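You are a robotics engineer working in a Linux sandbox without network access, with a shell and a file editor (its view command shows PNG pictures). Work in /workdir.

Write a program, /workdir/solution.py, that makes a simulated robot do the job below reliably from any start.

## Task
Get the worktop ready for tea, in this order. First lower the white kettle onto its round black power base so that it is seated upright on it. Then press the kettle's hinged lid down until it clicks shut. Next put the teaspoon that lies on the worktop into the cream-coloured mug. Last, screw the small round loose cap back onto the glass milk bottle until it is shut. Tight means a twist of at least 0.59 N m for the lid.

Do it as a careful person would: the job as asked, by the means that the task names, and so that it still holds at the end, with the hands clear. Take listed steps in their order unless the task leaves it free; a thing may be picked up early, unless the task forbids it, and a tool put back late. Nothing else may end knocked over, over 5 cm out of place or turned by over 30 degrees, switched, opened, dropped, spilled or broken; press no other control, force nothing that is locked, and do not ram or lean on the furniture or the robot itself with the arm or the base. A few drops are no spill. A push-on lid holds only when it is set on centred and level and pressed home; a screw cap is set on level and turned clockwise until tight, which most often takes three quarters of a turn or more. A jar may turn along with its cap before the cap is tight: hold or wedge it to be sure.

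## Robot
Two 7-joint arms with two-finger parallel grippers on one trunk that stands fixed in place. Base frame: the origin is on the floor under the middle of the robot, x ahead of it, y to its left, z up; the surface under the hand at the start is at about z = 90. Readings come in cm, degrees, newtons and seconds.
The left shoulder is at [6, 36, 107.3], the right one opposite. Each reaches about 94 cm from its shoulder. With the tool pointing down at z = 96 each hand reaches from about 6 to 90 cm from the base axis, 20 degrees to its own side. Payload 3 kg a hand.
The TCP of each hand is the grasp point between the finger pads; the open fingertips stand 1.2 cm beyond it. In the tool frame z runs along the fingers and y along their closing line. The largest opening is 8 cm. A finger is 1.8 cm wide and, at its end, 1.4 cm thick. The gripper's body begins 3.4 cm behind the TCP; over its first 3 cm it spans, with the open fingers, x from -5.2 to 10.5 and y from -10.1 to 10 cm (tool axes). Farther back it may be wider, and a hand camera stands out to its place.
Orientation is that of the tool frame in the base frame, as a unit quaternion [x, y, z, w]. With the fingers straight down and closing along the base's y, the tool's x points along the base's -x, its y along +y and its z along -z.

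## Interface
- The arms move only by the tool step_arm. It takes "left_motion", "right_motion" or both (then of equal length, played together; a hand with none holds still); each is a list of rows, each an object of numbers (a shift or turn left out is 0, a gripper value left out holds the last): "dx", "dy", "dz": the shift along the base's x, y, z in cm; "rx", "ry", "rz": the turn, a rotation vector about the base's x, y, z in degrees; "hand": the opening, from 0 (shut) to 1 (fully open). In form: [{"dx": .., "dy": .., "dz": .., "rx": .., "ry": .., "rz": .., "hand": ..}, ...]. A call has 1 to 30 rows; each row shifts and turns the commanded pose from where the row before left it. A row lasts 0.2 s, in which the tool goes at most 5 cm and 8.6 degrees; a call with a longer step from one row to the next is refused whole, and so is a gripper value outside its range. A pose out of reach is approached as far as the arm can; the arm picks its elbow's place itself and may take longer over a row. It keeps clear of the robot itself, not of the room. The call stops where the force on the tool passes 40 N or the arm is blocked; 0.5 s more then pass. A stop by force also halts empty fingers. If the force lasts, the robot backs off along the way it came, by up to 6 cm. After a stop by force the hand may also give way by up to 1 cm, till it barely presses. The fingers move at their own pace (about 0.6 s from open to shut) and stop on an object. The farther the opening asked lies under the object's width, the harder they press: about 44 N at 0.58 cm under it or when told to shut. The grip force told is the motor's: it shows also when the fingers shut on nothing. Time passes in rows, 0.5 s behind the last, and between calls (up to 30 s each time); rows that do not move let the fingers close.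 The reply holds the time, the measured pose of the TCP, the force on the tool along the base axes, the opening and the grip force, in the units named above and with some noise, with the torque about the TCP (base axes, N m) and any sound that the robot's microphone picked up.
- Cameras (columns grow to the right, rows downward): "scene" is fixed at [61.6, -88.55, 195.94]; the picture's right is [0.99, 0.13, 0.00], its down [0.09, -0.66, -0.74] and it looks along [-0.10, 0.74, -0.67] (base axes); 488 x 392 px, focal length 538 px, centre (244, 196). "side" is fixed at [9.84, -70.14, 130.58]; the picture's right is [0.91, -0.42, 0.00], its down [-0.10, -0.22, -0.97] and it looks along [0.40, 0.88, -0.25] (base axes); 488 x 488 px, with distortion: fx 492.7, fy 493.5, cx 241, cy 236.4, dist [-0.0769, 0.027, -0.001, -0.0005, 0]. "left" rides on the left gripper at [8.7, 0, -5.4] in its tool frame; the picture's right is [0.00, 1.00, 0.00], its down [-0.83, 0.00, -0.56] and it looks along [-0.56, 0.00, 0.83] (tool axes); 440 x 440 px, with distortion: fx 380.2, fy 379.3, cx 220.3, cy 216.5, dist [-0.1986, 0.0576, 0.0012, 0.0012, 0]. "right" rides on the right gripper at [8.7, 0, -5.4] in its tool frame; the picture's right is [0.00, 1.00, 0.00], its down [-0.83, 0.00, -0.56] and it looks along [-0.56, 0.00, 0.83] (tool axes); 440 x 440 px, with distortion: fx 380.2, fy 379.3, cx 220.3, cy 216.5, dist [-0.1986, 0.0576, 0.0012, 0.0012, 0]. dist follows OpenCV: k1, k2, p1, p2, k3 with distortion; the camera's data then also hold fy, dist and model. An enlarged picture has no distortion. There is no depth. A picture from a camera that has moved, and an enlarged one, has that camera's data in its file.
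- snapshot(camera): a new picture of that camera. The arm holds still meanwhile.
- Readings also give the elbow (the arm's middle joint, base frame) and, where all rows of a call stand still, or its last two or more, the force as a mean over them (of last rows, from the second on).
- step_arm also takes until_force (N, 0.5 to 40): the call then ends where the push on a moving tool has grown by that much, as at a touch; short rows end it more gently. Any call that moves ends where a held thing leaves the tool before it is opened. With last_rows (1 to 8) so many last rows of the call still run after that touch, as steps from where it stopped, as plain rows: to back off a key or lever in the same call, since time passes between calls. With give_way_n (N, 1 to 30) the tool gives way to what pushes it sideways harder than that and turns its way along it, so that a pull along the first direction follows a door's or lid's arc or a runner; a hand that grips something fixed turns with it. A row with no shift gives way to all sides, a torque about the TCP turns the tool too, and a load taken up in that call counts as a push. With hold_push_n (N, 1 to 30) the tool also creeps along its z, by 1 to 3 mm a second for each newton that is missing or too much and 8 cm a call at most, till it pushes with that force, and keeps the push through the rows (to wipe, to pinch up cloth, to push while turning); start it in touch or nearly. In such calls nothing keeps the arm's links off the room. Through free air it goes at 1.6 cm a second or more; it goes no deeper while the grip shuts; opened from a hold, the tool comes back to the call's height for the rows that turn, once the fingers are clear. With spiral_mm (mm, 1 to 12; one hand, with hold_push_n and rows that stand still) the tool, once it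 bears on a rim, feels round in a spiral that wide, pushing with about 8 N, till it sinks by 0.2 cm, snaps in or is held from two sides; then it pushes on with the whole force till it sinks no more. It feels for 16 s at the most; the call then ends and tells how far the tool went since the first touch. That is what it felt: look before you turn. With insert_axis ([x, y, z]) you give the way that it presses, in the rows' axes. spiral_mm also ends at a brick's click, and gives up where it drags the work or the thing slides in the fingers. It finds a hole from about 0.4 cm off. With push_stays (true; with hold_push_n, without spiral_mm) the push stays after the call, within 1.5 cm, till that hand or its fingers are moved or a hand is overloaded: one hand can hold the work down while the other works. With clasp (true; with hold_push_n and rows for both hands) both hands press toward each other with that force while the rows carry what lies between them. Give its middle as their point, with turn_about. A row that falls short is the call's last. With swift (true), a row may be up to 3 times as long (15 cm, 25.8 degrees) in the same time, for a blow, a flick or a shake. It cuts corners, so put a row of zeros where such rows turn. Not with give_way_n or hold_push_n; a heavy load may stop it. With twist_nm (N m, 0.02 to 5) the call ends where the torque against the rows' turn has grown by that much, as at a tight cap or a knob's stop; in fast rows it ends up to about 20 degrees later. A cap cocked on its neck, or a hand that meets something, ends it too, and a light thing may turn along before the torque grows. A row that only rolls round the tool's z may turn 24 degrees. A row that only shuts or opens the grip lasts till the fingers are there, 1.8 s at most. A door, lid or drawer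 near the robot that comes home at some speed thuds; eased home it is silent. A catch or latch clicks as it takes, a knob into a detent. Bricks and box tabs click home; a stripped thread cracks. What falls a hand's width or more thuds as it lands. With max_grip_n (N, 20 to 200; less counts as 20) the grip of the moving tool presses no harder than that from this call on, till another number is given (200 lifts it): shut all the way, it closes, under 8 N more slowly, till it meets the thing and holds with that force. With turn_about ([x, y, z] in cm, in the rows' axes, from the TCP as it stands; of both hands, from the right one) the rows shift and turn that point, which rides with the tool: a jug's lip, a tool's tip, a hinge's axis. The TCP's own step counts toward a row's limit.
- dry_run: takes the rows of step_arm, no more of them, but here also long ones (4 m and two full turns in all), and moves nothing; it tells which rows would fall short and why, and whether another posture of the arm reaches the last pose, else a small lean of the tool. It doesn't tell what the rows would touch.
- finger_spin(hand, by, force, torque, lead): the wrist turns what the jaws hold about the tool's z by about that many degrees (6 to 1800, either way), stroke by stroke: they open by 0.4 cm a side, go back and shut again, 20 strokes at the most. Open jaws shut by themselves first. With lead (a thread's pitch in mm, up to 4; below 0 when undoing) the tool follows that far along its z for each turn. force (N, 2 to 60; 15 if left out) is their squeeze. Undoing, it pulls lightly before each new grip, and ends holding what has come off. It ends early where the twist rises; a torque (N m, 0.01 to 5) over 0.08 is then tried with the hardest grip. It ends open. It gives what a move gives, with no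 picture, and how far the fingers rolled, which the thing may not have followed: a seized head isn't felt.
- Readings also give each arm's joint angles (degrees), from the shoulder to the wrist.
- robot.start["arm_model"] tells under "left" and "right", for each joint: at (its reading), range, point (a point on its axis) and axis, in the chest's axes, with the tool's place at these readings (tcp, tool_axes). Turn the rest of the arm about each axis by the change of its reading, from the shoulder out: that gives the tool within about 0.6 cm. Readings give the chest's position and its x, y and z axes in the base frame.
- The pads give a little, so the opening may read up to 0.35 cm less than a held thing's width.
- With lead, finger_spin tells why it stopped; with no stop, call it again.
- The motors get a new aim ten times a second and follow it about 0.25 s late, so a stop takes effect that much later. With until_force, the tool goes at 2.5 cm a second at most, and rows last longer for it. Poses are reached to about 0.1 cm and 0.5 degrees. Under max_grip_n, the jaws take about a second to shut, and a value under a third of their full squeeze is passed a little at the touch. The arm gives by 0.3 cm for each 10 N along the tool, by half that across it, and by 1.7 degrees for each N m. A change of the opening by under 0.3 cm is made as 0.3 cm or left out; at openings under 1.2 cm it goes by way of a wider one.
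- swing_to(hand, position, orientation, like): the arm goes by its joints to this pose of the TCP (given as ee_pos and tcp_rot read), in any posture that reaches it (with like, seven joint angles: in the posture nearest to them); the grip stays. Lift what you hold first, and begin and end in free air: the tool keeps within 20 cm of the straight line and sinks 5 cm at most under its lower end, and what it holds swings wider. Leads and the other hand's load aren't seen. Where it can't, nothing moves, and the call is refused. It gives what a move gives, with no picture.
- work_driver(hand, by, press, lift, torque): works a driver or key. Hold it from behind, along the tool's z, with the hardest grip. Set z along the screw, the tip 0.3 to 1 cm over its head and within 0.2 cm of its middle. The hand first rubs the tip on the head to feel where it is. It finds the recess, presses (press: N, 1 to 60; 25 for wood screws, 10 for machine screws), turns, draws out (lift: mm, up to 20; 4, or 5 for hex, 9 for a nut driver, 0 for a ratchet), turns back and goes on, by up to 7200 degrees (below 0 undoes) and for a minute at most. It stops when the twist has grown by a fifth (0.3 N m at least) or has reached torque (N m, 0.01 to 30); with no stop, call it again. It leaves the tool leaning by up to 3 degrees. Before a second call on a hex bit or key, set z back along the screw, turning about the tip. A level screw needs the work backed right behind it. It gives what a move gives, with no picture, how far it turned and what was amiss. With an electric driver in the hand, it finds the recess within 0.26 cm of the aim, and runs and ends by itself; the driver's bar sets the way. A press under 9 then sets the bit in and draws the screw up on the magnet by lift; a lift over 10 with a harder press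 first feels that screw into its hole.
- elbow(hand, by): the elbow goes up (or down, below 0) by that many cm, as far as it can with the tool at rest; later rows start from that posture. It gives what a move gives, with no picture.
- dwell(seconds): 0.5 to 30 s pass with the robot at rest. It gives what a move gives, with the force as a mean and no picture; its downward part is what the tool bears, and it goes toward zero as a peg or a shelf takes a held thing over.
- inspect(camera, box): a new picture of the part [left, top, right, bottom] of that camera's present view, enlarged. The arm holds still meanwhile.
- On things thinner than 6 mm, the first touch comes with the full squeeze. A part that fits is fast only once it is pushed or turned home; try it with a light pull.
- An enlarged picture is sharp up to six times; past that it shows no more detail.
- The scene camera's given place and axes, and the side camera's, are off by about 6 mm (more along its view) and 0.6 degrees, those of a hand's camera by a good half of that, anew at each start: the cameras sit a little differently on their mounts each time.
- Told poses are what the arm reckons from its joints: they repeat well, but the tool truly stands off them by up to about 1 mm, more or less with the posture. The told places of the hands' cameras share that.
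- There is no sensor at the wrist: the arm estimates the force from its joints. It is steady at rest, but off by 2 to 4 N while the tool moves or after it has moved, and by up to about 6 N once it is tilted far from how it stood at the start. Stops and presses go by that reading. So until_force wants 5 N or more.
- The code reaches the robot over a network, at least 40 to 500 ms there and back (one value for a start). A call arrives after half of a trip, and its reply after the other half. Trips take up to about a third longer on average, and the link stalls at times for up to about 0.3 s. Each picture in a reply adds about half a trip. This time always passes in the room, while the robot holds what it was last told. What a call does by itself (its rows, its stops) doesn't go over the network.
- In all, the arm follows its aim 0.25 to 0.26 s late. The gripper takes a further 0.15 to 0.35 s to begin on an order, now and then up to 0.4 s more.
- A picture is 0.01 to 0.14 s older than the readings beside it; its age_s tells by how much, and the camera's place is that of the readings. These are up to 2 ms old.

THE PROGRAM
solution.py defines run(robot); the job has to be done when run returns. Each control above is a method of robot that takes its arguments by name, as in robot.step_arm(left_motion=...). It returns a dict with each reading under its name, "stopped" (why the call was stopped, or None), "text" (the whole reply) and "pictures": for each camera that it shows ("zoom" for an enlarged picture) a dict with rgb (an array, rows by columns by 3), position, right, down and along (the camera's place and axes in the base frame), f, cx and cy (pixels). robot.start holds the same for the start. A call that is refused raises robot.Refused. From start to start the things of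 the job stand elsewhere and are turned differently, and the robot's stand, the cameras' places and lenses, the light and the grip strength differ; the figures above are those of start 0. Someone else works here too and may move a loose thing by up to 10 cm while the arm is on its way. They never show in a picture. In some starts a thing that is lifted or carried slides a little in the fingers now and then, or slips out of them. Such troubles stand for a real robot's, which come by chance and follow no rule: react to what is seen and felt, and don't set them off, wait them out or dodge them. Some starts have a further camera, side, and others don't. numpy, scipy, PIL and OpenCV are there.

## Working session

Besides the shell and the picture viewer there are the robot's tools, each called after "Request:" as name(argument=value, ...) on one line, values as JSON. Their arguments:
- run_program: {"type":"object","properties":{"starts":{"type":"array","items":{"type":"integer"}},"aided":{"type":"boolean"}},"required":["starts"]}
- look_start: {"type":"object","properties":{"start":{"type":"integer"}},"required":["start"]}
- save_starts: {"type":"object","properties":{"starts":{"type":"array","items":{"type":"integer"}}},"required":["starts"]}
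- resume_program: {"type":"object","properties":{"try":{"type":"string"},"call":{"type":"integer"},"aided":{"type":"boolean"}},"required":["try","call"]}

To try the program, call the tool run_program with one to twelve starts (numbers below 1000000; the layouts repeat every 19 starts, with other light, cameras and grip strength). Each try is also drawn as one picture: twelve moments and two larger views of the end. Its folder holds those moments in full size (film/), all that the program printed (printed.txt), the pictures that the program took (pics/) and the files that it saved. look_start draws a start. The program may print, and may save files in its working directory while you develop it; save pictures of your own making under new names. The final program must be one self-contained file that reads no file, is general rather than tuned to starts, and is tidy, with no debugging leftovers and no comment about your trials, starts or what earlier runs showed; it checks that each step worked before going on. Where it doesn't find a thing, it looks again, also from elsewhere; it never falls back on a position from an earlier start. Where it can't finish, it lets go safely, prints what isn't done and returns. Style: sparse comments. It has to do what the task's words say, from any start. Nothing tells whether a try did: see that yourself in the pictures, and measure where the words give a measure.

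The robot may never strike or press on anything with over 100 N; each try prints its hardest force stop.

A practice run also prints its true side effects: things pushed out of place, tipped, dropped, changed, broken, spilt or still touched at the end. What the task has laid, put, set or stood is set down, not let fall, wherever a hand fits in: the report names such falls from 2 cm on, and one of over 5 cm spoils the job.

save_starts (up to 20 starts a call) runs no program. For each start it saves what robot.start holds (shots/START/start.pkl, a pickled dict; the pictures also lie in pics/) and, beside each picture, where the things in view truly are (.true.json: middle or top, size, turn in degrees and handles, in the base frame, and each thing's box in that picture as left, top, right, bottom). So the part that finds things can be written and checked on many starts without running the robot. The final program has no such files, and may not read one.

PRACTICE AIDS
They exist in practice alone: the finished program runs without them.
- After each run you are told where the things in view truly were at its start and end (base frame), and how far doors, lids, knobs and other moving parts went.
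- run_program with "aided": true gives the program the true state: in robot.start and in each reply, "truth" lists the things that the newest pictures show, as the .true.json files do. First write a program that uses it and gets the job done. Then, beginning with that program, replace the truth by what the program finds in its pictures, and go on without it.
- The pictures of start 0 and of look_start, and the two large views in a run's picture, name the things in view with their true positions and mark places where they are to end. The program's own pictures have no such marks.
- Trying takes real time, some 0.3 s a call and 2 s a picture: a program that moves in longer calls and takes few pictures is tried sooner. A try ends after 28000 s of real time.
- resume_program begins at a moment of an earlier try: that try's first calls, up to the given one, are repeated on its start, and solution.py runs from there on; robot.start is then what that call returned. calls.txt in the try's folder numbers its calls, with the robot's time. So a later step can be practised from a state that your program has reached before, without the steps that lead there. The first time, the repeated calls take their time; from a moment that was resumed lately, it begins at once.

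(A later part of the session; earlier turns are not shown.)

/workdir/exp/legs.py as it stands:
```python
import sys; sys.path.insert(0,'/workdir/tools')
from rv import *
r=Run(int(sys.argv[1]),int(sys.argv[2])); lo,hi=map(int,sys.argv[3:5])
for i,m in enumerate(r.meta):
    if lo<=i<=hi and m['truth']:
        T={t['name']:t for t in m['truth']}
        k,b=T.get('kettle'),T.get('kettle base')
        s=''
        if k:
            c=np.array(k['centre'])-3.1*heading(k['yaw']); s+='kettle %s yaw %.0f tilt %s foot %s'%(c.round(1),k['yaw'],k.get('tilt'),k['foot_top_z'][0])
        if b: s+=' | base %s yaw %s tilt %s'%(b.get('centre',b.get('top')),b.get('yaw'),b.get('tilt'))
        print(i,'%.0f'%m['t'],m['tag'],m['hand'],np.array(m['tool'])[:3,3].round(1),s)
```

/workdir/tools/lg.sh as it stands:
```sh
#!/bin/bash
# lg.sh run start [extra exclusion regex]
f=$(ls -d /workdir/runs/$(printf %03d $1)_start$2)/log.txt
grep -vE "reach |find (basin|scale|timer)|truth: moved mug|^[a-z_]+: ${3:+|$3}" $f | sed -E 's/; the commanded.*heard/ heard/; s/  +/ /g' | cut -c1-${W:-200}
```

```bash
cd /workdir && cat src/f_find.py src/g_kitchen.py; cat tools/devtail.py; cat tools/build.sh
```

```text
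# ---------------------------------------------------------------- finding things

STAY = 0.04


def agreements(picture, poses, points, tangents, width):
    """How well the picture's edges run along curves set at the poses, point by point, and which points are in view."""
    across, along, seen = picture.edges(apply(poses, points), tangents @ np.swapaxes(poses[..., :3, :3], -1, -2), width)
    return ((across - 3 * along) / (across + 3 * along + 0.012 ** 2)).clip(-0.3), seen


def alignment(picture, poses, points, tangents, width):
    agreement, seen = agreements(picture, poses, points, tangents, width)
    return (agreement * seen).sum(-1), seen.sum(-1)


def in_sight(points, eye, placed, depth=0.5):
    """Which points are not hidden from the eye by the solids."""
    steps = np.minimum(np.r_[1:10:1.0, 10:45:1.8][:, None, None], norm(eye - points)[:, None])
    return distance_to(placed, points + steps * unit(eye - points)).min(0) > -depth


def traced(picture, outline, pose, placed):
    points, tangents = outline.trace(apply(inv(pose), picture.eye))
    shown = in_sight(apply(pose, points), picture.eye, placed) if placed else slice(None)
    return points[shown], tangents[shown]


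def settle(pictures, outline, pose, placed, reach, arm=0.0):
    """Slides an outline over its level until it fits; with a lever arm it may turn as well."""
    first = pose
    for step in reach / 2.0 ** np.arange(1, 6):
        offsets = lattice(step, step, arm and np.degrees(step / arm))
        trials, score = pose @ upright(level(offsets), offsets[:, 2]), np.full(len(offsets), 1e-3)
        for picture in pictures:
            total, seen = picture.strength(trials, *traced(picture, outline, pose, placed),
                                           step * picture.scale(place(pose)))
            score += total / (seen + 5) * seen.mean()
        strayed = np.hypot(norm(place(trials) - place(first)), arm * np.radians(norm(turn_between(first, trials))))
        pose = trials[np.argmax(np.log(score) - STAY * (strayed / reach) ** 2)]
    return pose


def find_room(pictures):
    """The room's frame, from the worktop's front edge, the dark strip at its back and the left wall's foot."""
    angles, backs = np.meshgrid(np.arange(-70, 70.1, 1.0), np.arange(80, 150, 0.7))
    poses = upright(TOP * UP, angles.ravel()) @ frame(xyz(backs.ravel(), 0, 0))
    y = np.arange(-50, 50, 3.0)
    score = 0
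    for picture in pictures:
        score += 0.6 * alignment(picture, poses, xyz(-DEPTH - 0.3, y, 0), np.tile(LEFT, (len(y), 1)), 2.2)[0]
        (top, a), (strip, _), (wall, b) = (picture.colours(apply(poses, xyz(x, y, z)))
                                           for x, z in ((-2.5, 0), (-0.3, 0.4), (0, 2.8)))
        score += 3 * (np.clip((np.minimum(top, wall) - strip)[..., 0] / 0.5 - 0.6, 0, 1) * a * b).sum(-1)
    poses = poses[np.argmax(score)] @ frame(xyz(0, np.arange(45, 110, 0.4), 0))
    corner = stroke([(-DEPTH, 0, 0), (0, 0, 0), (0, 0, 40)], 2.0)
    score = sum(alignment(picture, poses, corner[:, :3], corner[:, 3:6], 1.4)[0] for picture in pictures)
    return poses[np.argmax(score)]


def worktop_tone(picture, room):
    tones, seen = picture.colours(apply(room, lattice(3, 5, 0, count=11) + [-37, -56, 0]))
    tones = tones[seen > 0.9] if (seen > 0.9).sum() > 5 else picture.tones[::9, ::9].reshape(-1, 4)
    return np.median(tones[tones[:, 0] >= np.percentile(tones[:, 0], 30)], 0) * [1, 1, 1, 0]


def marked(pictures, marks, poses, room):
    """How well the pictures show all the marks at each of the poses, up to 1."""
    grounds, result = [worktop_tone(picture, room) for picture in pictures], 1.0
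    for points, weights, (bad, good) in marks:
        total, count = 0, 0
        for picture, ground in zip(pictures, grounds):
            tones, seen = picture.colours(apply(poses, points))
            shown = np.clip(((tones - ground) @ weights - bad) / (good - bad), 0, 1)
            total, count = total + (shown * seen).sum(-1), count + seen.sum(-1)
        result = result * np.minimum(1, 0.15 + (total + 0.5) / (count + 1))
    return result


def response(chart, key, yaw):
    """How well the chart's edges follow a key curve that is turned by yaw, for each of its places."""
    half = int(norm(key[:, :2]).max() * chart.density) + 3
    cells = np.round(key[:, :3] @ turn(UP, yaw).T * chart.density).astype(int) + half
    kernel = np.zeros((2 * half + 1, 2 * half + 1, 3), np.float32)
    np.add.at(kernel, (cells[:, 1], cells[:, 0]), level(-heading(2 * (bearing(key[:, 3:6]) + yaw)), 1) / len(cells))
    cosine, sine, views = (cv2.filter2D(image, -1, blur(kernel[..., k], 0.8), borderType=cv2.BORDER_CONSTANT)
                           for k, image in enumerate(chart.section(float(key[:, 2].mean().round(1)))))
    return (cosine + sine) / (views + 0.6)


def candidates(chart, kind):
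    """Poses at which all the kind's keys fit the chart better than nearby, and how well."""
    best, best_yaw = np.full(chart.x.shape, -1.0), np.zeros(chart.x.shape)
    for yaw in np.arange(0, 360, 4 if len(kind.keys) > 1 else 360):
        score = np.min([response(chart, key, yaw) for key in kind.keys], 0)
        best_yaw[score > best] = yaw
        best = np.maximum(best, score)
    cells = np.nonzero((best == ndimage.maximum_filter(best, 7)) & (best > 0.03))
    return chart.pose @ upright(xyz(chart.x[cells], chart.y[cells], 0), best_yaw[cells]), best[cells]


def likeness(pictures, kind, pose, others):
    """How well the edges in the pictures follow the kind's outline at the pose, up to 1."""
    total, count = 0, 0
    for picture in pictures:
        edges = traced(picture, kind.outline, pose, others + [(pose, kind.solid)])
        agreement, seen = alignment(picture, pose, *edges, 0.08 * picture.scale(apply(pose, kind.keys[0][0, :3])))
        total, count = total + agreement, count + seen
    return total / (count + 12)


def best_turn(pictures, kind, pose, room):
    poses = pose @ upright((0, 0, 0), np.arange(0, 360, 8.0))
    pictures = [picture for picture in pictures if picture.colours(apply(pose, kind.keys[0][:, :3]))[1].any()]
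    score = 60.0 * len(pictures) * marked(pictures, kind.marks, poses, room) + np.zeros(len(poses))
    for picture, (k, trial) in itertools.product(pictures, enumerate(poses)):
        edges = traced(picture, kind.outline, trial, [(trial, kind.solid)])
        total, seen = alignment(picture, trial, *edges, 0.3 * picture.scale(place(pose)))
        score[k] += total - 0.25 * seen
    return poses[np.argmax(score)]


def fit(pictures, kind, pose, others):
    """The better of a wide and a narrow search, as strong edges nearby may draw the wide one off."""
    placed = others + [(pose, kind.solid)]
    return max((settle(pictures, kind.outline, pose, placed, reach, 7.0 * kind.turns) for reach in (0.8, 0.35)),
               key=lambda settled: likeness(pictures, kind, settled, others))


def find(chart, kind, room, others, known):
    """The likeliest pose of a kind of thing on the worktop and how sure it is; a known pose is favoured."""
    def rated(guess, favour=1.0):
        pose = fit(pictures, kind, guess, others)
        return pose, favour * likeness(pictures, kind, pose, others) * marked(pictures, kind.marks, pose, room)

    pictures, (poses, scores) = chart.pictures, candidates(chart, kind)
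    spots = place(inv(room) @ poses)
    free = (spots[:, 0] > -DEPTH) & (distance_to([(room, FURNITURE), *others], place(poses) + 0.8 * UP) > 0)
    poses, scores, found = poses[free], scores[free], [(None, 0.0) if known is None else rated(known, 1.2)]
    if not len(poses):
        return found[0]
    free_turn = kind.turns and len(kind.keys) == 1
    trials = poses[:, None] @ upright((0, 0, 0), np.arange(0, 360, 15 if free_turn else 360))
    scores = scores * marked(pictures, kind.marks, trials, room).max(1)
    for k in np.argsort(-scores)[:4]:
        if scores[k] > 0.5 * scores.max():
            found.append(rated(best_turn(pictures, kind, poses[k], room) if free_turn else poses[k]))
    return max(found, key=lambda pair: pair[1])


def cord_over(picture, base, room):
    """Points at which the white cord shows against the kettle's dark base."""
    grid = lattice(0.2, 0.2, 0, count=45).reshape(91, 91, 3)
    points = apply(base, grid + 2.5 * UP)
    tones, seen = picture.colours(points)
    glare = 2 * tones[..., 0] - ndimage.grey_opening(tones[..., 0], 9) - worktop_tone(picture, room)[0]
    return points[(glare * seen > 1.15) & (norm(grid) < 8.2)][::4]


class Imprint:
    """The edges that a gripped thing shows to the hand's camera, by which it is followed if it slips."""
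    PLAY = np.array([0.5, 0.2, 0.08, 1.5, 3, 5])

    def __init__(self, picture, kind, pose):
        points, self.tangents = traced(picture, kind.outline, pose, [(pose, kind.solid)])
        offsets = np.linspace(-0.45, 0.45, 61)[:, None]
        trials = points + offsets[..., None] * unit(np.cross(self.tangents, points - apply(inv(pose), picture.eye)))
        across, along, seen = picture.edges(apply(pose, trials), self.tangents @ pose[:3, :3].T, 1.4)
        merit = (across - 3 * along) * seen * np.exp(-10 * offsets ** 2)
        clear = merit.max(0) > 0.012 ** 2
        self.points, self.tangents = trials[merit.argmax(0), np.arange(len(points))][clear], self.tangents[clear]
        self.first = {width: self.contrast(picture, pose, width) for width in (5.5, 3.5, 2.2, 1.4)}

    def contrast(self, picture, poses, width):
        tangents = self.tangents @ np.swapaxes(poses[..., :3, :3], -1, -2)
        across, _, seen = picture.edges(apply(poses, self.points), tangents, width)
        return np.log1p(across / 0.012 ** 2) * seen

    def follow(self, picture, pose, pivot):
        """The pose to which the thing has shifted and swivelled about the pivot, and how sure that is, up to 1."""
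        def rate(moves, width):
            poses = pose @ frame(pivot + moves[:, :3], spin(moves[:, 3:])) @ frame(-pivot)
            shares = np.minimum(self.contrast(picture, poses, width), self.first[width]).sum(-1)
            shares /= self.first[width].sum() + 1
            return poses, shares, np.argsort(0.03 * norm(moves / self.PLAY) - shares)

        found = [np.zeros(6)]
        for spread, widths in ((0.3, (2.2, 1.4)), (1.0, (3.5, 2.2, 1.4)), (1.5, (5.5, 3.5, 2.2, 1.4))):
            moves = RNG.normal(0, self.PLAY, (400, 6)) * draw(0, spread, (400, 1))
            for width in np.repeat(widths, 3):
                best = moves[rate(moves, width)[2][:20]]
                moves = RNG.multivariate_normal(best.mean(0), 2.5 * np.cov(best.T), len(moves))
            found.append(best[0])
        poses, shares, order = rate(np.array(found), 1.4)
        return poses[order[0]], shares[order[0]]


def spoon_in_hand(picture, tool, held, rolled):
    """The tool's pose in the frame of a spoon that may have swivelled and slid in the pads, and how sure that is."""
    pitches, slides = (grid.ravel() for grid in np.meshgrid(np.arange(-10, 90, 2.0), np.arange(-0.4, 2.1, 0.2)))
    helds, scores = frame(xyz(-slides, 0, 0)) @ held @ frame(axes=turn(LEFT, pitches)), []
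    curves = np.vstack([SPOON_BOWL] + [SPOON_KEEL] * rolled)
    for roll in (-90, 90) if rolled else (0,):
        lying = frame(SPOON_GRIP, turn(AHEAD, roll) @ turn(LEFT, 7 * rolled)) @ frame(-SPOON_GRIP)
        total, seen = alignment(picture, tool @ inv(helds) @ lying, curves[:, :3], curves[:, 3:6], 1.4)
        scores.append(total / (seen + 12))
    scores = np.max(scores, 0)
    return helds[np.argmax(scores - 0.01 * np.minimum(np.abs(pitches / 5) + np.abs(slides / 0.5), 4))], scores.max()


def spoon_in_mug(picture, mug):
    """How much the mug's light rim is darkened at some spot, as by a spoon that leans across it."""
    rings = lattice(0.15, 0.15, 0, count=3)[:, None] + 3.72 * heading(np.arange(0, 360, 2.0)) + 9.5 * UP
    rim = max(picture.colours(apply(mug, rings))[0][..., 0], key=np.mean)
    return (ndimage.grey_closing(rim, 15, mode="wrap") - rim).max()


# ---------------------------------------------------------------- going about in the kitchen

POST = (-13, 0, 7, 0, 165)
UNSEEN = Solid([[(-DEPTH - 6, 0), (-300, 0), (0, 33)]])
SURVEY = [(-56, -18, 0), (-18, -20, 0), (-58, -50, 0), (-36, -58, 0), (-58, -80, 0)]
SURE = 0.25


def varied(plans, count):
    """The best plans whose postures differ from each other."""
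    chosen = []
    for plan in plans:
        if len(chosen) < count and all(norm(plan.posture - other.posture) > 30 for other in chosen):
            chosen.append(plan)
    return chosen


class Kitchen:
    """What is known of the room and its things, and how the arms move and look about in it."""

    def __init__(self, rig):
        self.rig, self.kinds = rig, dict(KINDS)
        self.at, self.sights, self.waited, self.stowed = {}, {}, {}, set()
        pictures = [rig.snapshot(hand) for hand in HANDS]
        self.room = settle(pictures, ROOM_EDGES, find_room(pictures), [], 2.4, 60)

    def note(self, name, pose, pictures=()):
        """Notes where a thing is, and the close pictures that show it there."""
        self.at[name], self.sights[name] = pose, list(pictures)

    def placed(self, *without):
        return [(pose, self.kinds[name].solid) for name, pose in self.at.items() if name not in without]

    def fixed(self, *without):
        return [(self.room, FURNITURE)] + self.placed(*without)

    def inset(self, poses):
        """How far the poses are from the worktop's front edge."""
        return place(inv(self.room) @ poses)[..., 0] + DEPTH

    def task(self, name):
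        return Task(self.kinds[name].solid, self.at[name])

    def space(self, hand, *without, opening=None, posture=None, beside=None, extra=()):
        """Room for a hand, some things left out; by default for the arms and fingers as they stand."""
        rig, other = self.rig, partner(hand)
        beside = rig.joints(other) if beside is None else beside
        centres, radii = rig.arms[other].balls(beside[None], np.vstack([HAND_BALLS, finger_balls(8)]))
        robot = Solid(cylinders=[POST], balls=np.c_[centres[0], radii + 0.5])
        return Space(rig.arms[hand], rig.joints(hand) if posture is None else posture,
                     [*self.fixed(*without), (np.eye(4), robot), *extra], (self.room, WORKTOP),
                     rig.opening(hand) if opening is None else opening)

    def hands_for(self, point):
        return sorted(HANDS, key=lambda hand: norm(self.rig.arms[hand].shoulder - point))

    def reach(self, hand, plans, space=None):
        """Takes the arm to the posture of the first plan to which there is a way; gives that plan."""
        space = space or self.space(hand)
        for plan in varied(plans, 5):
            route = space.route(plan.posture)
            if route:
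                self.rig.travel(hand, route)
                self.waited[hand] = place(self.rig.pose(hand))[2]
                return plan
        raise Trouble(f"there is no free way for the {hand} arm")

    def park(self, *hands):
        for hand in hands:
            postures = REST + np.outer([40, 25, 10, 0], np.eye(7)[0]) * (1 if hand == "left" else -1)
            best = postures[np.argmax(np.minimum(self.space(hand).clearance(postures), 5))]
            if np.abs(self.rig.joints(hand) - best).max() > 8:
                self.reach(hand, [Plan(0, best, 0)])

    def view(self, point, distance, extra=(), n=1000):
        """A picture of a point by the nearer hand, from a free place that is as high over it as may be."""
        hand = self.hands_for(point)[0]
        space = self.space(hand, extra=extra)
        pitch, stretch = draw(40, 85, n), draw(0.9, 1.5, n)
        axes = turn(UP, draw(0, 360, n)) @ turn(LEFT, 90 + pitch) @ turn(UP, draw(0, 360, n))
        eyes = backed(frame(point, axes), distance * stretch)
        sight = point + np.linspace(0.3, 1, 14)[:, None, None] * (place(eyes) - point)
        merit = (0.4 * np.minimum(distance_to(space.obstacles[:len(self.at) + 2], sight).min(0), 8)
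                 + 0.06 * np.minimum(pitch, 72) - 4 * np.maximum(stretch, 1.1))
        tools = eyes @ inv(self.rig.mounts[hand])
        self.reach(hand, space.sift(tools[:, None], merit=merit, tries=n, need=2.5, thrift=0.02), space)
        return self.rig.snapshot(hand)

    def survey(self):
        """Looks over the whole worktop from high up, and again from elsewhere for what is missing."""
        pictures, missing = [], [name for name in KINDS if name not in self.stowed]
        if self.at:
            self.park(*HANDS)
        for spread in (0, 6, 10):
            for point in apply(self.room, SURVEY + level(RNG.normal(0, spread, (len(SURVEY), 3)))):
                with suppress(Trouble):
                    pictures.append(self.view(point, 52, [(self.room, UNSEEN)]))
            if not pictures:
                raise Trouble("the worktop cannot be seen")
            self.room = settle(pictures, ROOM_EDGES, self.room, [], 1.6, 60)
            chart = Chart(pictures, self.room @ frame((-37, -58, 0)), (42, 62), 4)
            for name in list(missing):
                pose, score = find(chart, self.kinds[name], self.room, self.placed(*missing), self.at.get(name))
                if score > SURE:
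                    self.note(name, pose)
                    missing.remove(name)
            if not missing:
                break
        self.park(*HANDS)

    def look_at(self, name, distance):
        if name not in self.at:
            raise Trouble(f"the {name} is not to be found")
        spot, height = place(self.at[name]), self.kinds[name].keys[0][:, 2].mean()
        self.park(self.hands_for(spot + 0.5 * height * UP)[1])
        return self.view(spot + 0.5 * height * UP, distance + 0.8 * height)

    def locate(self, name):
        """Finds a thing anew from close by."""
        pictures = []
        for distance in (24, 32, 40):
            with suppress(Trouble):
                pictures.append(self.look_at(name, distance))
                chart = Chart(pictures, frame(place(self.at[name])), (20, 20), 5)
                pose, score = find(chart, self.kinds[name], self.room, self.placed(name), self.at[name])
                if score > SURE:
                    return self.note(name, pose, pictures)
        raise Trouble(f"the {name} is not to be found")

    def confirm(self, name, picture):
        """Checks in a new picture that a thing still stands in its place, and measures it once more."""
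        kind, others = self.kinds[name], self.placed(name)
        for pictures in (self.sights[name] + [picture], [picture]):
            pose = fit(pictures, kind, self.at[name], others)
            if likeness([picture], kind, pose, others) > SURE:
                self.note(name, pose, pictures)
                return pose
        raise Trouble(f"the {name} is no longer where it was")


# ================================================================ development only
import json as _json, time as _time, traceback as _tb
np.set_printoptions(precision=2, suppress=True, linewidth=220)
_NAMES = {'kettle': 'kettle', 'base': 'kettle base', 'mug': 'mug', 'spoon': 'teaspoon', 'bottle': 'glass milk bottle', 'cap': 'lid', 'timer': 'kitchen timer'}
_T, _META, _STATE = {}, [], {'n': 0, 'tag': '', 't': 0, 'k': None, 'calls': 0}


def _wanted(t):
    if t['name'] == 'lid':
        return t['size'][0] < 6
    if t['name'] == 'mug':
        return bool(_STATE['k']) and norm(apply(inv(_STATE['k'].room), np.array(t['centre']))[:2] - [-16.4, -68.6]) > 5
    return True


def _true(name):
    t = _T.get(_NAMES.get(name))
    if t is None:
        return None
    c = np.array(t.get('centre', t.get('top')), float)
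    y = t.get('yaw', 0)
    c[2] = t['foot_top_z'][0] if 'foot_top_z' in t else c[2] - 1.7
    return upright(c - {'kettle': 3.1, 'mug': 1.9}.get(name, 0) * heading(y), y)


def _err(k, name, pose):
    t = _true(name)
    if t is None or pose is None:
        return 'at %s' % (None if pose is None else np.r_[place(pose), yaw_of(pose)])
    return 'err %s yaw %.1f tilt %s%s' % (place(pose) - place(t), wrap(yaw_of(pose) - yaw_of(t)) * k.kinds[name].turns, _T[_NAMES[name]].get('tilt'), ' XXX' if norm(level(place(pose) - place(t))) > 1.5 else '')


_out, _print = open('log.txt', 'w'), print


def print(*a, **k):
    _print(*a, file=_out, flush=True)
    if not str(a[0]).startswith('['):
        _print(*[str(x)[:100] for x in a])


def _log(*a):
    print('[%5.1f #%d p%d]' % (_STATE['t'], _STATE['calls'], _STATE['n']), *a, flush=True)


def _patch(cls, name):
    def deco(f):
        old = getattr(cls, name)
        setattr(cls, name, lambda self, *a, **k: f(old, self, *a, **k))
    return deco


@_patch(Rig, 'call')
def _(old, self, name, **k):
    _STATE['calls'] += 1
    r = old(self, name, **k)
    _STATE['t'] = r.get('t', _STATE['t'])
    for t in filter(_wanted, r.get('truth') or []):
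        p = _T.get(t['name'])
        if p and 'now' in t and abs(t['now'] - p['now']) > 1:
            _log('   truth:', t['name'], p['now'], '->', t['now'])
        if p and t['name'] in _NAMES.values() and norm(np.subtract(t.get('centre', t.get('top')), p.get('centre', p.get('top')))) > 1 and name == 'snapshot':
            _log('   truth: moved', t['name'], p.get('centre', p.get('top')), '->', t.get('centre', t.get('top')), t.get('yaw'), t.get('tilt'))
        _T[t['name']] = t
    if (r.get('stopped') and not (k.get('until_force') and 'as much as was asked' in r['stopped'] and len(_STATE.get('down', '')))) or r.get('heard'):
        _log('   ', name, 'stopped:', (r.get('stopped') or '')[:110], 'heard:', r.get('heard'))
    return r


@_patch(Rig, 'snapshot')
def _(old, self, hand):
    p = old(self, hand)
    tool = self.pose(hand)
    k = _STATE['k']
    _STATE['n'] += 1
    _META.append(dict(hand=hand, tool=tool.tolist(), mount=self.mounts[hand].tolist(), opening=self.opening(hand), tag=_STATE['tag'], t=_STATE['t'],
                      truth=self.read.get('truth'), at={n: v.tolist() for n, v in k.at.items()} if k else {}, room=k.room.tolist() if k else None))
    return p


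@_patch(Kitchen, '__init__')
def _(old, self, rig):
    old(self, rig)
    _STATE['k'] = self
    for t in filter(_wanted, rig.robot.start.get('truth') or []):
        _T[t['name']] = t
    _STATE['k'] = self
    _log('room', place(self.room), yaw_of(self.room))


@_patch(Kitchen, 'survey')
def _(old, self, *a):
    _STATE['tag'] = 'survey'
    r = old(self, *a)
    _log('surveyed; room', place(self.room), yaw_of(self.room), r)
    _STATE['tag'] = ''
    return r


@_patch(Kitchen, 'locate')
def _(old, self, name, *a, **k):
    _STATE['tag'] = 'locate ' + name
    try:
        return old(self, name, *a, **k)
    finally:
        _STATE['tag'] = ''


_find, _like = find, likeness


def likeness(*a, **k):
    _STATE['like'] = _like(*a, **k)
    return _STATE['like']


def find(chart, kind, *a, **k):
    pose, score = _find(chart, kind, *a, **k)
    K = _STATE['k']
    name = next((n for n in K.kinds if K.kinds[n] is kind), None)
    _log('find', name, '%.2f' % score, _err(K, name, pose))
    return pose, score


@_patch(Kitchen, 'confirm')
def _(old, self, name, picture):
    _META[-1]['tag'] = 'confirm ' + name
    before = _err(self, name, self.at.get(name))
    try:
        pose = old(self, name, picture)
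        _log('confirm', name, '%.2f' % _STATE['like'], _err(self, name, pose))
    except Trouble:
        _log('confirm', name, '%.2f' % _STATE['like'], 'FAILED; expected', before)
        raise
    return pose


_sih, _sim, _marked = spoon_in_hand, spoon_in_mug, marked


def spoon_in_hand(picture, tool, held, rolled):
    _META[-1]['tag'] = 'inhand'
    h, score = _sih(picture, tool, held, rolled)
    t = _T.get('teaspoon')
    _log('spoon_in_hand %.2f' % score, 'rolled', rolled, 'pitch %.0f' % norm(turn_between(held, h)), 'shift', place(h) - place(held),
         'centre', apply(tool @ inv(h), [0, 0, 0.7]), t and (t['centre'], t.get('tilt')))
    return h, score


def spoon_in_mug(picture, mug):
    _META[-1]['tag'] = 'inmug'
    score = _sim(picture, mug)
    _log('spoon_in_mug %.2f' % score)
    return score


def marked(pictures, marks, poses, room):
    r = _marked(pictures, marks, poses, room)
    if _STATE.get('step') == 'shut_lid':
        _log('lid marked %.2f' % r)
    return r


@_patch(Tea, 'cap_is_held')
def _(old, self, picture, cap):
    _META[-1]['tag'] = 'capheld'
    t = _T.get('lid')
    _log('cap_is_held', np.array([likeness([picture], KINDS["cap"], lifted(cap, -s), []) for s in np.arange(0, 0.9, 0.1)]), _err(self, 'cap', cap))
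    return old(self, picture, cap)


@_patch(Tea, 'screw')
def _(old, self, hand, sweep):
    _STATE['tw'], _STATE['side'] = [], []
    try:
        r = old(self, hand, sweep)
        _log('screwed %.2f' % r, 'sweep', sweep, place(self.rig.pose(hand)))
        _STATE['after'] = 1
        return r
    finally:
        _log('twists', *['%.0f' % (100 * t) for t in _STATE['tw']])
        _log('sides', *['%.0f' % t for t in _STATE['side']])


@_patch(Rig, 'twist')
def _(old, self, hand):
    _STATE['tw'].append(old(self, hand))
    _STATE['side'].append(np.hypot(*self.read[hand + '_force'][:2]))
    return old(self, hand)


@_patch(Imprint, 'follow')
def _(old, self, picture, pose, pivot):
    _META[-1]['tag'] = 'follow'
    new, share = old(self, picture, pose, pivot)
    _STATE['follow'] = 's%.2f d%.1f a%.0f' % (share, norm(place(new) - place(pose)), norm(turn_between(new, pose)))
    return new, share


@_patch(Load, 'is_fast')
def _(old, self):
    _STATE['follow'] = ''
    r = old(self)
    t = _T.get(_NAMES[_STATE['carry']])
    _STATE['legs'].append('[%.1f w%.2f %s%s%s]' % (place(self.pose())[2] - TOP, self.rig.opening(self.hand), _STATE['follow'], ' t%d' % t.get('tilt', 0) if self.rig.read.get('truth') and t else '', '' if r else ' LOOSE'))
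    return r


@_patch(Kitchen, 'reach')
def _(old, self, hand, plans, *a):
    p = old(self, hand, plans, *a)
    if p.score:
        _log('reach', hand, 'n', len(plans), 'score %.1f' % p.score, p.posture.round(), 'off %.1f' % np.abs(self.rig.joints(hand) - p.posture).max())
    return p


@_patch(Rig, 'grip')
def _(old, self, hand, opening, *a):
    w = old(self, hand, opening, *a)
    if _STATE.pop('after', 0):
        _log('let go', self.read[hand + '_wrist_torque'], self.read[hand + '_force'])
    if opening == 0:
        _STATE['z'] = place(self.pose(hand))[2]
        _log('grip', hand, self.opening(hand), self.read[hand + '_finger_force'], place(self.pose(hand)))
    return w


def _kb():
    k, b = _T.get('kettle'), _T.get('kettle base')
    return ['| kettle', place(_true('kettle')), 't', k.get('tilt'), 'base', place(_true('base')), 'yaw', b.get('yaw'), 't', b.get('tilt')] if k and b else []


@_patch(Tea, 'locate_base')
def _(old, self):
    c = old(self)
    d = norm(level(c - place(self.at['base'])))
    _log('cord', len(c), 'nearest %.1f' % d.min(initial=99), *_kb())
    return c


@_patch(Tea, 'drag_base')
def _(old, self, cord):
    _STATE['verbose'] = 1
    try:
        return old(self, cord)
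    finally:
        _STATE['verbose'] = 0


@_patch(Rig, 'glide')
def _(old, self, hand, *a, **k):
    r = old(self, hand, *a, **k)
    if _STATE.get('verbose'):
        _log('glide', place(self.pose(hand)), 'z-axis', self.pose(hand)[:3, 2], self.read[hand + '_force'])
    return r


@_patch(Porter, 'set_down')
def _(old, self, hand, *a, **k):
    _STATE['down'] = 'x'
    r = old(self, hand, *a, **k)
    _STATE['down'] = ''
    _log('set_down', hand, '%.2f' % r, self.rig.read[hand + '_force'], self.rig.read[hand + '_wrist_torque'], self.rig.opening(hand), *(_kb() if a[0] == 'kettle' else []))
    return r


@_patch(Porter, 'carry')
def _(old, self, hand, name, plans, *a, **k):
    if plans:
        t = plans[0].track
        _log('carry', name, hand, 'from', place(t[0]), 'yaw', yaw_of(t[[0, -1]]).round(), 'to', place(t[-1]), 'entry', (place(t[-2]) - place(t[-1]))[:2].round(1), 'lifts', (place(t)[1:-2, 2] - TOP).round().astype(int), 'open', plans[0].grasp.opening)
    _STATE['carry'], _STATE['legs'] = name, []
    try:
        return old(self, hand, name, plans, *a, **k)
    finally:
        _log('legs', *_STATE['legs'])


for _n in ('seat_kettle', 'shut_lid', 'put_spoon', 'cap_bottle', 'return_bottle', 'stand_clear'):
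    def _wrap(n):
        old = getattr(Tea, n)

        def step(self, *a):
            _log('=====', n)
            _STATE['step'] = n
            try:
                return old(self, *a)
            except Trouble as e:
                _log('TROUBLE', e)
                raise
        step.__name__, step.__doc__ = n, old.__doc__
        setattr(Tea, n, step)
    _wrap(_n)


_run = run


def run(robot):
    try:
        _run(robot)
    finally:
        _log('end; cpu %.0f' % _time.process_time())
        _json.dump(_META, open('meta.json', 'w'))
#!/bin/bash
# build.sh final | dev | truth
cd /workdir; cat src/*.py > solution.py
if [ "$1" != final ]; then cat tools/devtail.py >> solution.py; echo "OVERRIDE = $([ "$1" = truth ] && echo True || echo False)" >> solution.py; fi
[ -n "$2" ] && cat $2 >> solution.py
python3 -c "import ast;ast.parse(open('solution.py').read())" && wc -l solution.py
```

```bash
cd /workdir && diff <(cat old/src_036/*.py) <(cat src/*.py) | head -150; W=700 tools/lg.sh 039 18 'find|confirm|reach' | head -50
```

```text
809c809
< DEPTH = 72.6
---
> DEPTH, PLUG = 72.6, np.array([-2, -36.5, 16])
985c985
<     PLAY = np.array([0.5, 0.15, 0.08, 1.5, 4, 3])
---
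>     PLAY = np.array([0.5, 0.2, 0.08, 1.5, 3, 5])
1004,1005c1004
<         moves = RNG.normal(0, self.PLAY, (500, 6)) * draw(0, 1.5, (500, 1))
<         for width, first in [item for item in self.first.items() for _ in range(3)]:
---
>         def rate(moves, width):
1007,1010c1006,1018
<             shares = np.minimum(self.contrast(picture, poses, width), first).sum(-1) / (first.sum() + 1)
<             best = np.argsort(0.004 * norm(moves / self.PLAY) ** 2 - shares)[:25]
<             moves = RNG.multivariate_normal(moves[best].mean(0), 2.5 * np.cov(moves[best].T), len(moves))
<         return poses[best[0]], shares[best[0]]
---
>             shares = np.minimum(self.contrast(picture, poses, width), self.first[width]).sum(-1)
>             shares /= self.first[width].sum() + 1
>             return poses, shares, np.argsort(0.03 * norm(moves / self.PLAY) - shares)
> 
>         found = [np.zeros(6)]
>         for spread, widths in ((0.3, (2.2, 1.4)), (1.0, (3.5, 2.2, 1.4)), (1.5, (5.5, 3.5, 2.2, 1.4))):
>             moves = RNG.normal(0, self.PLAY, (400, 6)) * draw(0, spread, (400, 1))
>             for width in np.repeat(widths, 3):
>                 best = moves[rate(moves, width)[2][:20]]
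>                 moves = RNG.multivariate_normal(best.mean(0), 2.5 * np.cov(best.T), len(moves))
>             found.append(best[0])
>         poses, shares, order = rate(np.array(found), 1.4)
>         return poses[order[0]], shares[order[0]]
1406a1415
> BASE_ROOM = Solid(cylinders=[(0, 0, 24, 0, 3.5)])
1421a1431,1436
>     def finger_ways(self, hand, name, solid, tips, azimuths, merit=0.0):
>         """Paths that take the shut fingers' tips through rows of points at a thing; with their plans."""
>         axes = tool_pose((0, 0, 0), azimuths, draw(15, 78, len(tips)), draw(0, 360, len(tips)))
>         paths, space = backed(frame(tips, axes[:, None, :3, :3]), 1.0), self.space(hand, name, opening=0)
>         return paths, space.sift(paths, Task(solid, self.at[name]), merit, 2000, thrift=0.02)
> 
1423a1439,1470
>     def base_drags(self, hand, cord, n=20000):
>         """Ways of dragging the base nearer with the fingertips, at best from behind the cord and till it tightens."""
>         pose, base, plug = self.at["base"], place(self.at["base"]), apply(self.room, level(PLUG))
>         spots, shoulder = base + draw(0, 6, (n, 1)) * heading(draw(0, 360, n)), self.rig.arms[hand].shoulder
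>         cord = level(cord, TOP)
>         gaps = spacing(spots, cord)
>         behind = norm(spots - shoulder) > norm(cord - shoulder)[gaps.argmin(1)]
>         spans = np.where(behind, norm(cord - plug).max() - 1, norm(base - plug)) - draw(0, 3, n)
>         ways = plug + spans[:, None] * heading(bearing(base - plug) + draw(-30, 30, n)) - base
>         gain, room = norm(base - shoulder) - norm(base + ways - shoulder), self.room_around("base", shifted(pose, ways))
>         fine = (gaps.min(1) > 2) & (room > 1.5) & (gain > 4)
>         tips = (spots[:, None] + ways[:, None] * np.c_[[0, 0, 0, 0.3, 0.6, 1, 1]] + xyz(0, 0, [10, 6, 2.4, 2.4, 2.4, 2.4, 10]))
>         merit = spans + 0.5 * np.minimum(room, 4) + 0.5 * np.minimum(gain, 8) - 0.2 * norm(ways)
>         azimuths = bearing(base - shoulder) + draw(-50, 50, fine.sum())
>         return self.finger_ways(hand, "base", BASE_ROOM, tips[fine], azimuths, merit[fine])
> 
>     def drag_base(self, cord):
>         """Drags the base away from its plug, so that the cord pulls it round and swings off its top."""
>         rig, hand = self.rig, self.hands_for(place(self.at["base"]))[0]
>         paths, plans = self.base_drags(hand, cord)
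>         if not plans:
>             self.carry(hand, "kettle", self.turnings(hand, 19))
>             self.locate_kettle()
>             paths, plans = self.base_drags(hand, cord)
>         rig.grip(hand, 0)
>         path = paths[self.reach(hand, plans).index]
>         try:
>             if rig.glide(hand, lifted(path[2], -1.5), 0.3, until_force=8):
>                 rig.move(hand, shifted(rig.pose(hand), place(path[5]) - place(path[2])), 0.5)
>         finally:
>             self.rise(hand)
> 
1429c1476
<         cord = level(self.kinds["cord"].solid.balls)
---
>         cord = level(self.kinds["cord"].solid.balls[:, :3] - place(self.at["base"]))
1448,1449c1495,1496
<     def turnings(self, hand, n=1500):
<         """Ways of turning the kettle on the worktop so that it can then be carried by its handle."""
---
>     def turnings(self, hand, aside=0.0, n=1500):
>         """Ways of standing the kettle ready to be carried by its handle, so far aside from the arm's way to the base."""
1450a1498
>         lane = level(np.linspace(self.rig.arms[hand].shoulder, place(self.at["base"])), TOP)
1453c1501,1502
<             return (self.room_around("kettle", poses) > 2.5) & (self.inset(poses) > 9)
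---
>             return ((self.room_around("kettle", poses) > 2.5) & (self.inset(poses) > 9)
>                     & (spacing(place(poses).reshape(-1, 3), lane).min(1) > aside))
1456c1505
<             shifts = level(RNG.normal(0, 7, (4, len(yaws), 3)))
---
>             shifts = level(RNG.normal(0, 7 + 0.3 * aside, (4 + int(aside), len(yaws), 3)))
1493c1542
<         """Finds the base anew, and notes its cord as an obstacle if that crosses it."""
---
>         """Finds the base anew; gives the points at which its cord crosses it."""
1495c1544,1552
<         cord = cord_over(self.sights["base"][-1], self.at["base"], self.room) - place(self.at["base"])
---
>         return cord_over(self.sights["base"][-1], self.at["base"], self.room)
> 
>     def clear_base(self):
>         """Gets the cord off the middle of the base, and notes as an obstacle what is left of it over the edge."""
>         cord = self.locate_base()
>         for _ in range(3):
>             if (norm(level(cord - place(self.at["base"]))) < 4).sum() > 2:
>                 self.drag_base(cord)
>                 cord = self.locate_base()
1497,1498c1554,1555
<             self.kinds["cord"] = Kind(Solid(balls=[(x, y, z, 0.6) for x, y, _ in cord for z in (3, 4.7)]), *[None] * 4)
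<             self.note("cord", frame(place(self.at["base"])))
---
>             self.kinds["cord"] = Kind(Solid(balls=[(x, y, TOP + z, 0.6) for x, y, _ in cord for z in (3, 4.7)]), *[None] * 4)
>             self.note("cord", frame())
1510c1567
<             self.locate_base()
---
>             self.clear_base()
1526,1535c1583,1586
<     def finger_ways(self, hand, tips, spread, lid_angle, merit=0.0):
<         """Paths that take the shut fingers' tips through rows of points in the kettle's frame; with their plans."""
<         n = len(tips)
<         axes = tool_pose((0, 0, 0), 180 + draw(-spread, spread, n), draw(15, 78, n), draw(0, 360, n))[:, None, :3, :3]
<         paths = self.at["kettle"] @ backed(frame(tips, axes), 1.0)
<         task = Task(kettle_kind(lid_angle).solid, self.at["kettle"])
<         return paths, self.space(hand, "kettle", opening=0).sift(paths, task, merit, 1200, thrift=0.02)
< 
<     def lid_pushes(self, hand):
<         return self.finger_ways(hand, np.tile(polyline([(13, 0, 28.6), (4, 0, 28.6)], 3), (800, 1, 1)), 100, 55)
---
>     def lid_pushes(self, hand, n=800):
>         kettle = self.at["kettle"]
>         tips = np.tile(apply(kettle, polyline([(13, 0, 28.6), (4, 0, 28.6)], 3)), (n, 1, 1))
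>         return self.finger_ways(hand, "kettle", kettle_kind(55).solid, tips, yaw_of(kettle) + draw(80, 280, n))
1541c1592,1593
<         return self.finger_ways(hand, spots[:, None] + np.outer([5, 2.5, 0], UP), 180, 0, spots[:, 2] - 0.3 * spots[:, 0])
---
>         tips, merit = apply(self.at["kettle"], spots[:, None] + xyz(0, 0, [5, 2.5, 0])), spots[:, 2] - 0.3 * spots[:, 0]
>         return self.finger_ways(hand, "kettle", kettle_kind(0).solid, tips, draw(0, 360, n), merit)tools/lg.sh: line 3: printf: 039: invalid octal number
ls: cannot access '/workdir/runs/003_start18': No such file or directory
grep: /log.txt: No such file or directory
```

```bash
cd /workdir && W=900 tools/lg.sh 39 18 'find|confirm|reach' | head -40; ls runs | tail -12
```

```text
[ 3.6 #4 p2] room [110.74 62.55 90. ] 0.6445775195221761
[ 3.6 #4 p2] ===== seat_kettle
[ 40.2 #22 p7] surveyed; room [109.63 61.99 90. ] 0.31035213902919584 None
[ 53.0 #31 p9] cord 60 nearest 1.0 | kettle [49.7 38.4 90. ] t 0 base [95.4 52.1 90. ] yaw 57.0 t 0
[ 56.5 #32 p9] grip left 0.0 36.9 [ 89.46 49.84 107.79]
[ 70.0 #37 p9] step_arm stopped: stopped in row 15 (left hand): the force on the tool changed by as much as was asked heard: None
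[ 70.0 #37 p9] glide [89.98 50.28 93.11] z-axis [ 0.28 0.03 -0.96] [2.5, 1.4, -0.1]
[ 73.5 #38 p9] glide [85.49 45.93 93.16] z-axis [ 0.29 0.04 -0.96] [3.6, 1.2, 0.7]
[ 77.4 #39 p9] glide [ 85.42 45.93 101.02] z-axis [ 0.29 0.04 -0.96] [1.5, 1.1, 0.0]
[ 82.9 #43 p10] cord 59 nearest 0.2 | kettle [49.7 38.4 90. ] t 0 base [92.1 49.8 90. ] yaw 64.0 t 0
[ 85.7 #44 p10] grip left 0.0 37.0 [ 87.32 48.66 106.21]
[ 95.0 #47 p10] step_arm stopped: stopped in row 15 (left hand): the force on the tool changed by as much as was asked heard: None
[ 95.0 #47 p10] glide [87.77 47.75 93.35] z-axis [ 0.3 -0.24 -0.93] [1.8, 2.1, 0.4]
[ 98.7 #48 p10] glide [83.4 42.83 93.29] z-axis [ 0.3 -0.24 -0.93] [2.4, 1.3, 0.1]
[102.5 #49 p10] glide [ 83.43 42.88 100.89] z-axis [ 0.3 -0.24 -0.93] [1.6, -0.3, -1.7]
[105.3 #52 p11] cord 69 nearest 0.0 | kettle [49.7 38.4 90. ] t 0 base [91.6 49.4 90. ] yaw 65.0 t 0
[108.2 #53 p11] grip left 0.0 37.0 [ 85.77 46.42 108.17]
[117.1 #56 p11] step_arm stopped: stopped in row 14 (left hand): the force on the tool changed by as much as was asked heard: None
[117.1 #56 p11] glide [87.54 49.2 93.36] z-axis [ 0.3 -0.23 -0.93] [2.2, 1.1, 1.6]
[120.5 #57 p11] glide [83.02 44.86 93.4 ] z-axis [ 0.3 -0.23 -0.93] [4.6, 2.3, 1.8]
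[124.3 #58 p11] glide [ 82.97 44.84 100.8 ] z-axis [ 0.3 -0.23 -0.93] [2.1, 0.8, -1.5]
[127.2 #61 p12] cord 70 nearest 0.8 | kettle [49.7 38.4 90. ] t 0 base [89.4 47.5 90. ] yaw 68.0 t 0
[127.2 #61 p12] carry kettle left from [50.03 38.46 90. ] yaw [-90. -85.] to [89.54 47.81 91.7 ] entry [-4.4 -7.7] lifts [11 11 11 11 11 11 11 11 11 11 4 4] open 4.6
[159.8 #73 p14] grip left 2.47 47.9 [ 49.71 29.81 107.93]
[202.7 #104 p24] set_down left 0.55 [1.3, 0.9, -6.0] [-0.14, -0.49, 0.25] 2.43 | kettle [84.78 39.88 92.1 ] t 1 base [89.4 47.5 90. ] yaw 68.0 t 0
[216.5 #110 p25] set_down left 0.62 [1.0, 1.8, -3.9] [-0.69, -0.29, 0.03] 2.43 | kettle [89.28 47.68 92.2 ] t 0 base [93.5 49.8 90. ] yaw 40.0 t 0
[222.5 #112 p25] set_down left 0.64 [0.9, 0.3, -4.7] [-0.42, -0.44, 0.1] 2.43 | kettle [86.28 47.18 92.3 ] t 0 base [93.5 49.8 90. ] yaw 40.0 t 0
[276.1 #145 p35] set_down left -0.00 [2.2, 1.5, -5.0] [-0.55, -0.28, 0.28] 2.43 | kettle [49.85 38.3 89.9 ] t 0 base [93.5 49.8 90. ] yaw 20.0 t None
[282.5 #148 p35] legs [11.2 w2.43 s0.86 d1.3 a4 t4] [11.0 w2.43 s0.85 d0.0 a0 t0] [11.0 w2.43 s0.83 d0.0 a0 t1] [10.9 w2.43 s0.82 d0.0 a0 t0] [11.0 w2.43 s0.78 d0.1 a0 t0] [11.0 w2.43 s0.78 d0.1 a0 t1] [8.5 w2.43 s0.78 d0.1 a0 t1] [3.6 w2.43 s0.81 d0.1 a0 t0] [3.7 w2.43 s0.80 d0.1 a0 t0] [2.6 w2.43 s0.83 d0.1 a0 t0] [3.6 w2.43 s0.81 d0.2 a1 t0] [3.7 w2.43 s0.80 d0.1 a1 t0] [8.5 w2.43 s0.77 d0.2 a0 t1] [11.0 w2.43 s0.78 d0.1 a0 t0] [11.0 w2.43 s0.79 d0.1 a0 t0] [11.0 w2.43 s0.80 d0.1 a0 t1] [11.0 w2.43 s0.82 d0.1 a0 t0] [11.0 w2.43 s0.86 d0.1 a1 t0] [11.0 w2.43 s0.85 d0.0 a0 t0] [11.0 w2.43 s0.85 d0.0 a0 t0]
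[282.5 #148 p35] TROUBLE the base's recess is not to be felt
[282.5 #148 p35] ===== seat_kettle
[327.1 #167 p40] surveyed; room [109.58 61.49 90. ] -0.023873241463784396 None
[335.9 #173 p42] cord 68 nearest 3.0 | kettle [49.8 38.4 90. ] t 0 base [93.5 49.8 90. ] yaw 40.0 t 0
[339.1 #174 p42] grip left 0.0 36.8 [ 87.74 38.01 110.99]
[353.7 #180 p42] step_arm stopped: stopped in row 14 (left hand): the force on the tool changed by as much as was asked heard: None
[353.7 #180 p42] glide [90.89 47.44 93.4 ] z-axis [ 0.37 -0.11 -0.92] [1.9, 1.7, 0.3]
[357.1 #181 p42] glide [87.4 42.1 93.3] z-axis [ 0.37 -0.11 -0.92] [1.6, 3.9, 0.4]
[361.0 #182 p42] glide [ 87.39 42.1 101.01] z-axis [ 0.37 -0.11 -0.92] [2.3, 1.5, -0.4]
[364.0 #185 p43] cord 67 nearest 3.5 | kettle [49.8 38.4 90. ] t 0 base [91.4 48.5 90. ] yaw 49.0 t 0
[367.1 #186 p43] grip left 0.0 36.4 [ 79.68 41.28 114.21]
035_start10
035_start13
035_start18
035_start8
036_start13
036_start18
037_start13
037_start18
038_start18
038_start37
039_start18
039_start37
```

```bash
cd /workdir && W=900 tools/lg.sh 39 18 'find|confirm|reach|glide|grip|cord' | tail -12; python3 exp/legs.py 39 18 46 63 | cut -c1-200
```

```text
[353.7 #180 p42] step_arm stopped: stopped in row 14 (left hand): the force on the tool changed by as much as was asked heard: None
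[377.0 #189 p43] step_arm stopped: stopped in row 15 (left hand): the force on the tool changed by as much as was asked heard: None
[400.2 #198 p44] step_arm stopped: stopped in row 14 (left hand): the force on the tool changed by as much as was asked heard: None
[411.2 #203 p45] carry kettle left from [49.87 38.44 90. ] yaw [-90. -81.] to [87.38 44.61 91.7 ] entry [-4.2 -5.5] lifts [11 11 11 11 11 11 11 11 11 11 4 4] open 4.6
[490.2 #246 p57] set_down left 0.58 [0.0, 1.3, -3.6] [-0.46, -0.1, 0.01] 2.36 | kettle [83.68 39.18 92.3 ] t 0 base [87.5 44.4 90. ] yaw 62.0 t 0
[503.3 #252 p58] set_down left 0.55 [2.3, 0.5, -5.5] [-0.59, -0.43, 0.19] 2.38 | kettle [87.53 44.39 91.4 ] t 3 base [89.3 45.7 90. ] yaw 50.0 t 0
[509.3 #254 p58] set_down left 0.68 [3.6, 1.2, -6.2] [-0.35, -0.59, 0.35] 2.36 | kettle [84.38 44.18 91.7 ] t 4 base [89.3 45.7 90. ] yaw 50.0 t 0
[526.8 #268 p62] truth: kettle lid 81.8 -> 0.0
[526.8 #268 p62] step_arm stopped: stopped in row 5 (left hand): the held thing left the tool heard: click
[532.0 #270 p62] legs [11.1 w2.36 s0.85 d0.1 a3 t1] [11.3 w2.36 s0.85 d1.1 a6 t2] [11.0 w2.36 s0.87 d0.0 a0 t2] [11.1 w2.36 s0.86 d0.0 a0 t2] [11.0 w2.36 s0.88 d0.0 a0 t2] [11.0 w2.36 s0.87 d0.0 a0 t2] [7.4 w2.36 s0.84 d0.0 a0 t2] [3.7 w2.36 s0.84 d0.1 a0 t2] [3.7 w2.36 s0.83 d0.1 a0 t2] [2.2 w2.36 s0.83 d0.7 a4 t4] [3.7 w2.36 s0.82 d0.7 a4 t4] [3.7 w2.36 s0.84 d0.0 a0 t3] [7.4 w2.36 s0.81 d0.1 a0 t3] [11.0 w2.36 s0.80 d0.1 a0 t3]
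[532.0 #270 p62] TROUBLE the base's recess is not to be felt
[532.0 #270 p62] final | kettle [92.76 31.25 83.9 ] t 96 base [91.5 46.7 90. ] yaw 49.0 t 0
46 442 confirm kettle left [ 46.   27.8 108. ] kettle [49.8 38.4 99.8] yaw -90 tilt 0 foot 90.0 | base [87.5, 44.4, 91.7] yaw 42.0 tilt None
47 448  left [ 49.4  29.7 108. ] kettle [49.8 38.4 99.8] yaw -90 tilt 0 foot 90.0 | base [87.5, 44.4, 91.1] yaw 62.0 tilt 0
48 453 follow left [ 49.4  29.7 119. ] kettle [ 50.2  38.8 110.9] yaw -88 tilt 1 foot 100.8 | base [87.5, 44.4, 91.7] yaw 42.0 tilt None
49 457 follow left [ 56.1  28.  118.9] kettle [ 55.   36.9 110.8] yaw -76 tilt 2 foot 100.6 | base [87.5, 44.4, 91.7] yaw 42.0 tilt None
50 463 follow left [ 61.8  27.1 119. ] kettle [ 60.7  35.8 110.7] yaw -74 tilt 2 foot 100.3 | base [87.5, 44.4, 91.1] yaw 62.0 tilt 0
51 467 follow left [ 67.6  27.3 119. ] kettle [ 65.8  35.9 110.7] yaw -69 tilt 2 foot 100.5 | base [87.5, 44.4, 91.1] yaw 62.0 tilt 0
52 471 follow left [ 73.   28.1 119. ] kettle [ 71.2  36.7 110.6] yaw -69 tilt 2 foot 100.4 | base [87.5, 44.4, 91.1] yaw 62.0 tilt 0
53 475 follow left [ 77.7  29.  119. ] kettle [ 76.3  37.6 110.6] yaw -72 tilt 2 foot 100.4 | base [87.5, 44.4, 91.1] yaw 62.0 tilt 0
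54 479 follow left [ 80.   29.5 115.4] kettle [ 79.3  38.1 107. ] yaw -76 tilt 2 foot 96.8 | base [87.5, 44.4, 91.1] yaw 62.0 tilt 0
55 483 follow left [ 82.1  30.  111.6] kettle [ 82.   38.7 103.3] yaw -80 tilt 2 foot 93.0 | base [87.5, 44.4, 91.1] yaw 62.0 tilt 0
56 487 follow left [ 83.4  30.2 111.7] kettle [ 83.8  39.  103.3] yaw -83 tilt 2 foot 93.0 | base [87.5, 44.4, 91.1] yaw 62.0 tilt 0
57 499 follow left [ 87.7  35.8 110.6] kettle [ 87.6  44.4 102.1] yaw -83 tilt 4 foot 91.4 | base [89.2, 45.6, 91.1] yaw 51.0 tilt 0
58 513 follow left [ 83.3  30.2 111.6] kettle [ 83.2  39.  103.3] yaw -84 tilt 4 foot 92.7 | base [89.3, 45.7, 91.1] yaw 50.0 tilt 0
59 517 follow left [ 82.   29.4 111.6] kettle [ 81.4  38.  103.4] yaw -78 tilt 3 foot 93.0 | base [89.3, 45.7, 91.1] yaw 50.0 tilt 0
60 521 follow left [ 79.9  28.8 115.3] kettle [ 78.6  37.4 107. ] yaw -74 tilt 3 foot 96.6 | base [89.3, 45.7, 91.1] yaw 50.0 tilt 0
61 525 follow left [ 77.6  28.4 118.9] kettle [ 75.7  36.9 110.6] yaw -70 tilt 3 foot 100.3 | base [89.3, 45.7, 91.1] yaw 50.0 tilt 0
62 538 after left [ 78.6  42.  125.1] kettle [92.8 31.2 95.8] yaw -108 tilt 96 foot 83.9 | base [91.5, 46.7, 91.1] yaw 49.0 tilt 0
63 541 after left [ 79.6  44.8 124.1] kettle [92.8 31.2 95.8] yaw -108 tilt 96 foot 83.9 | base [91.5, 46.7, 91.1] yaw 49.0 tilt 0
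```

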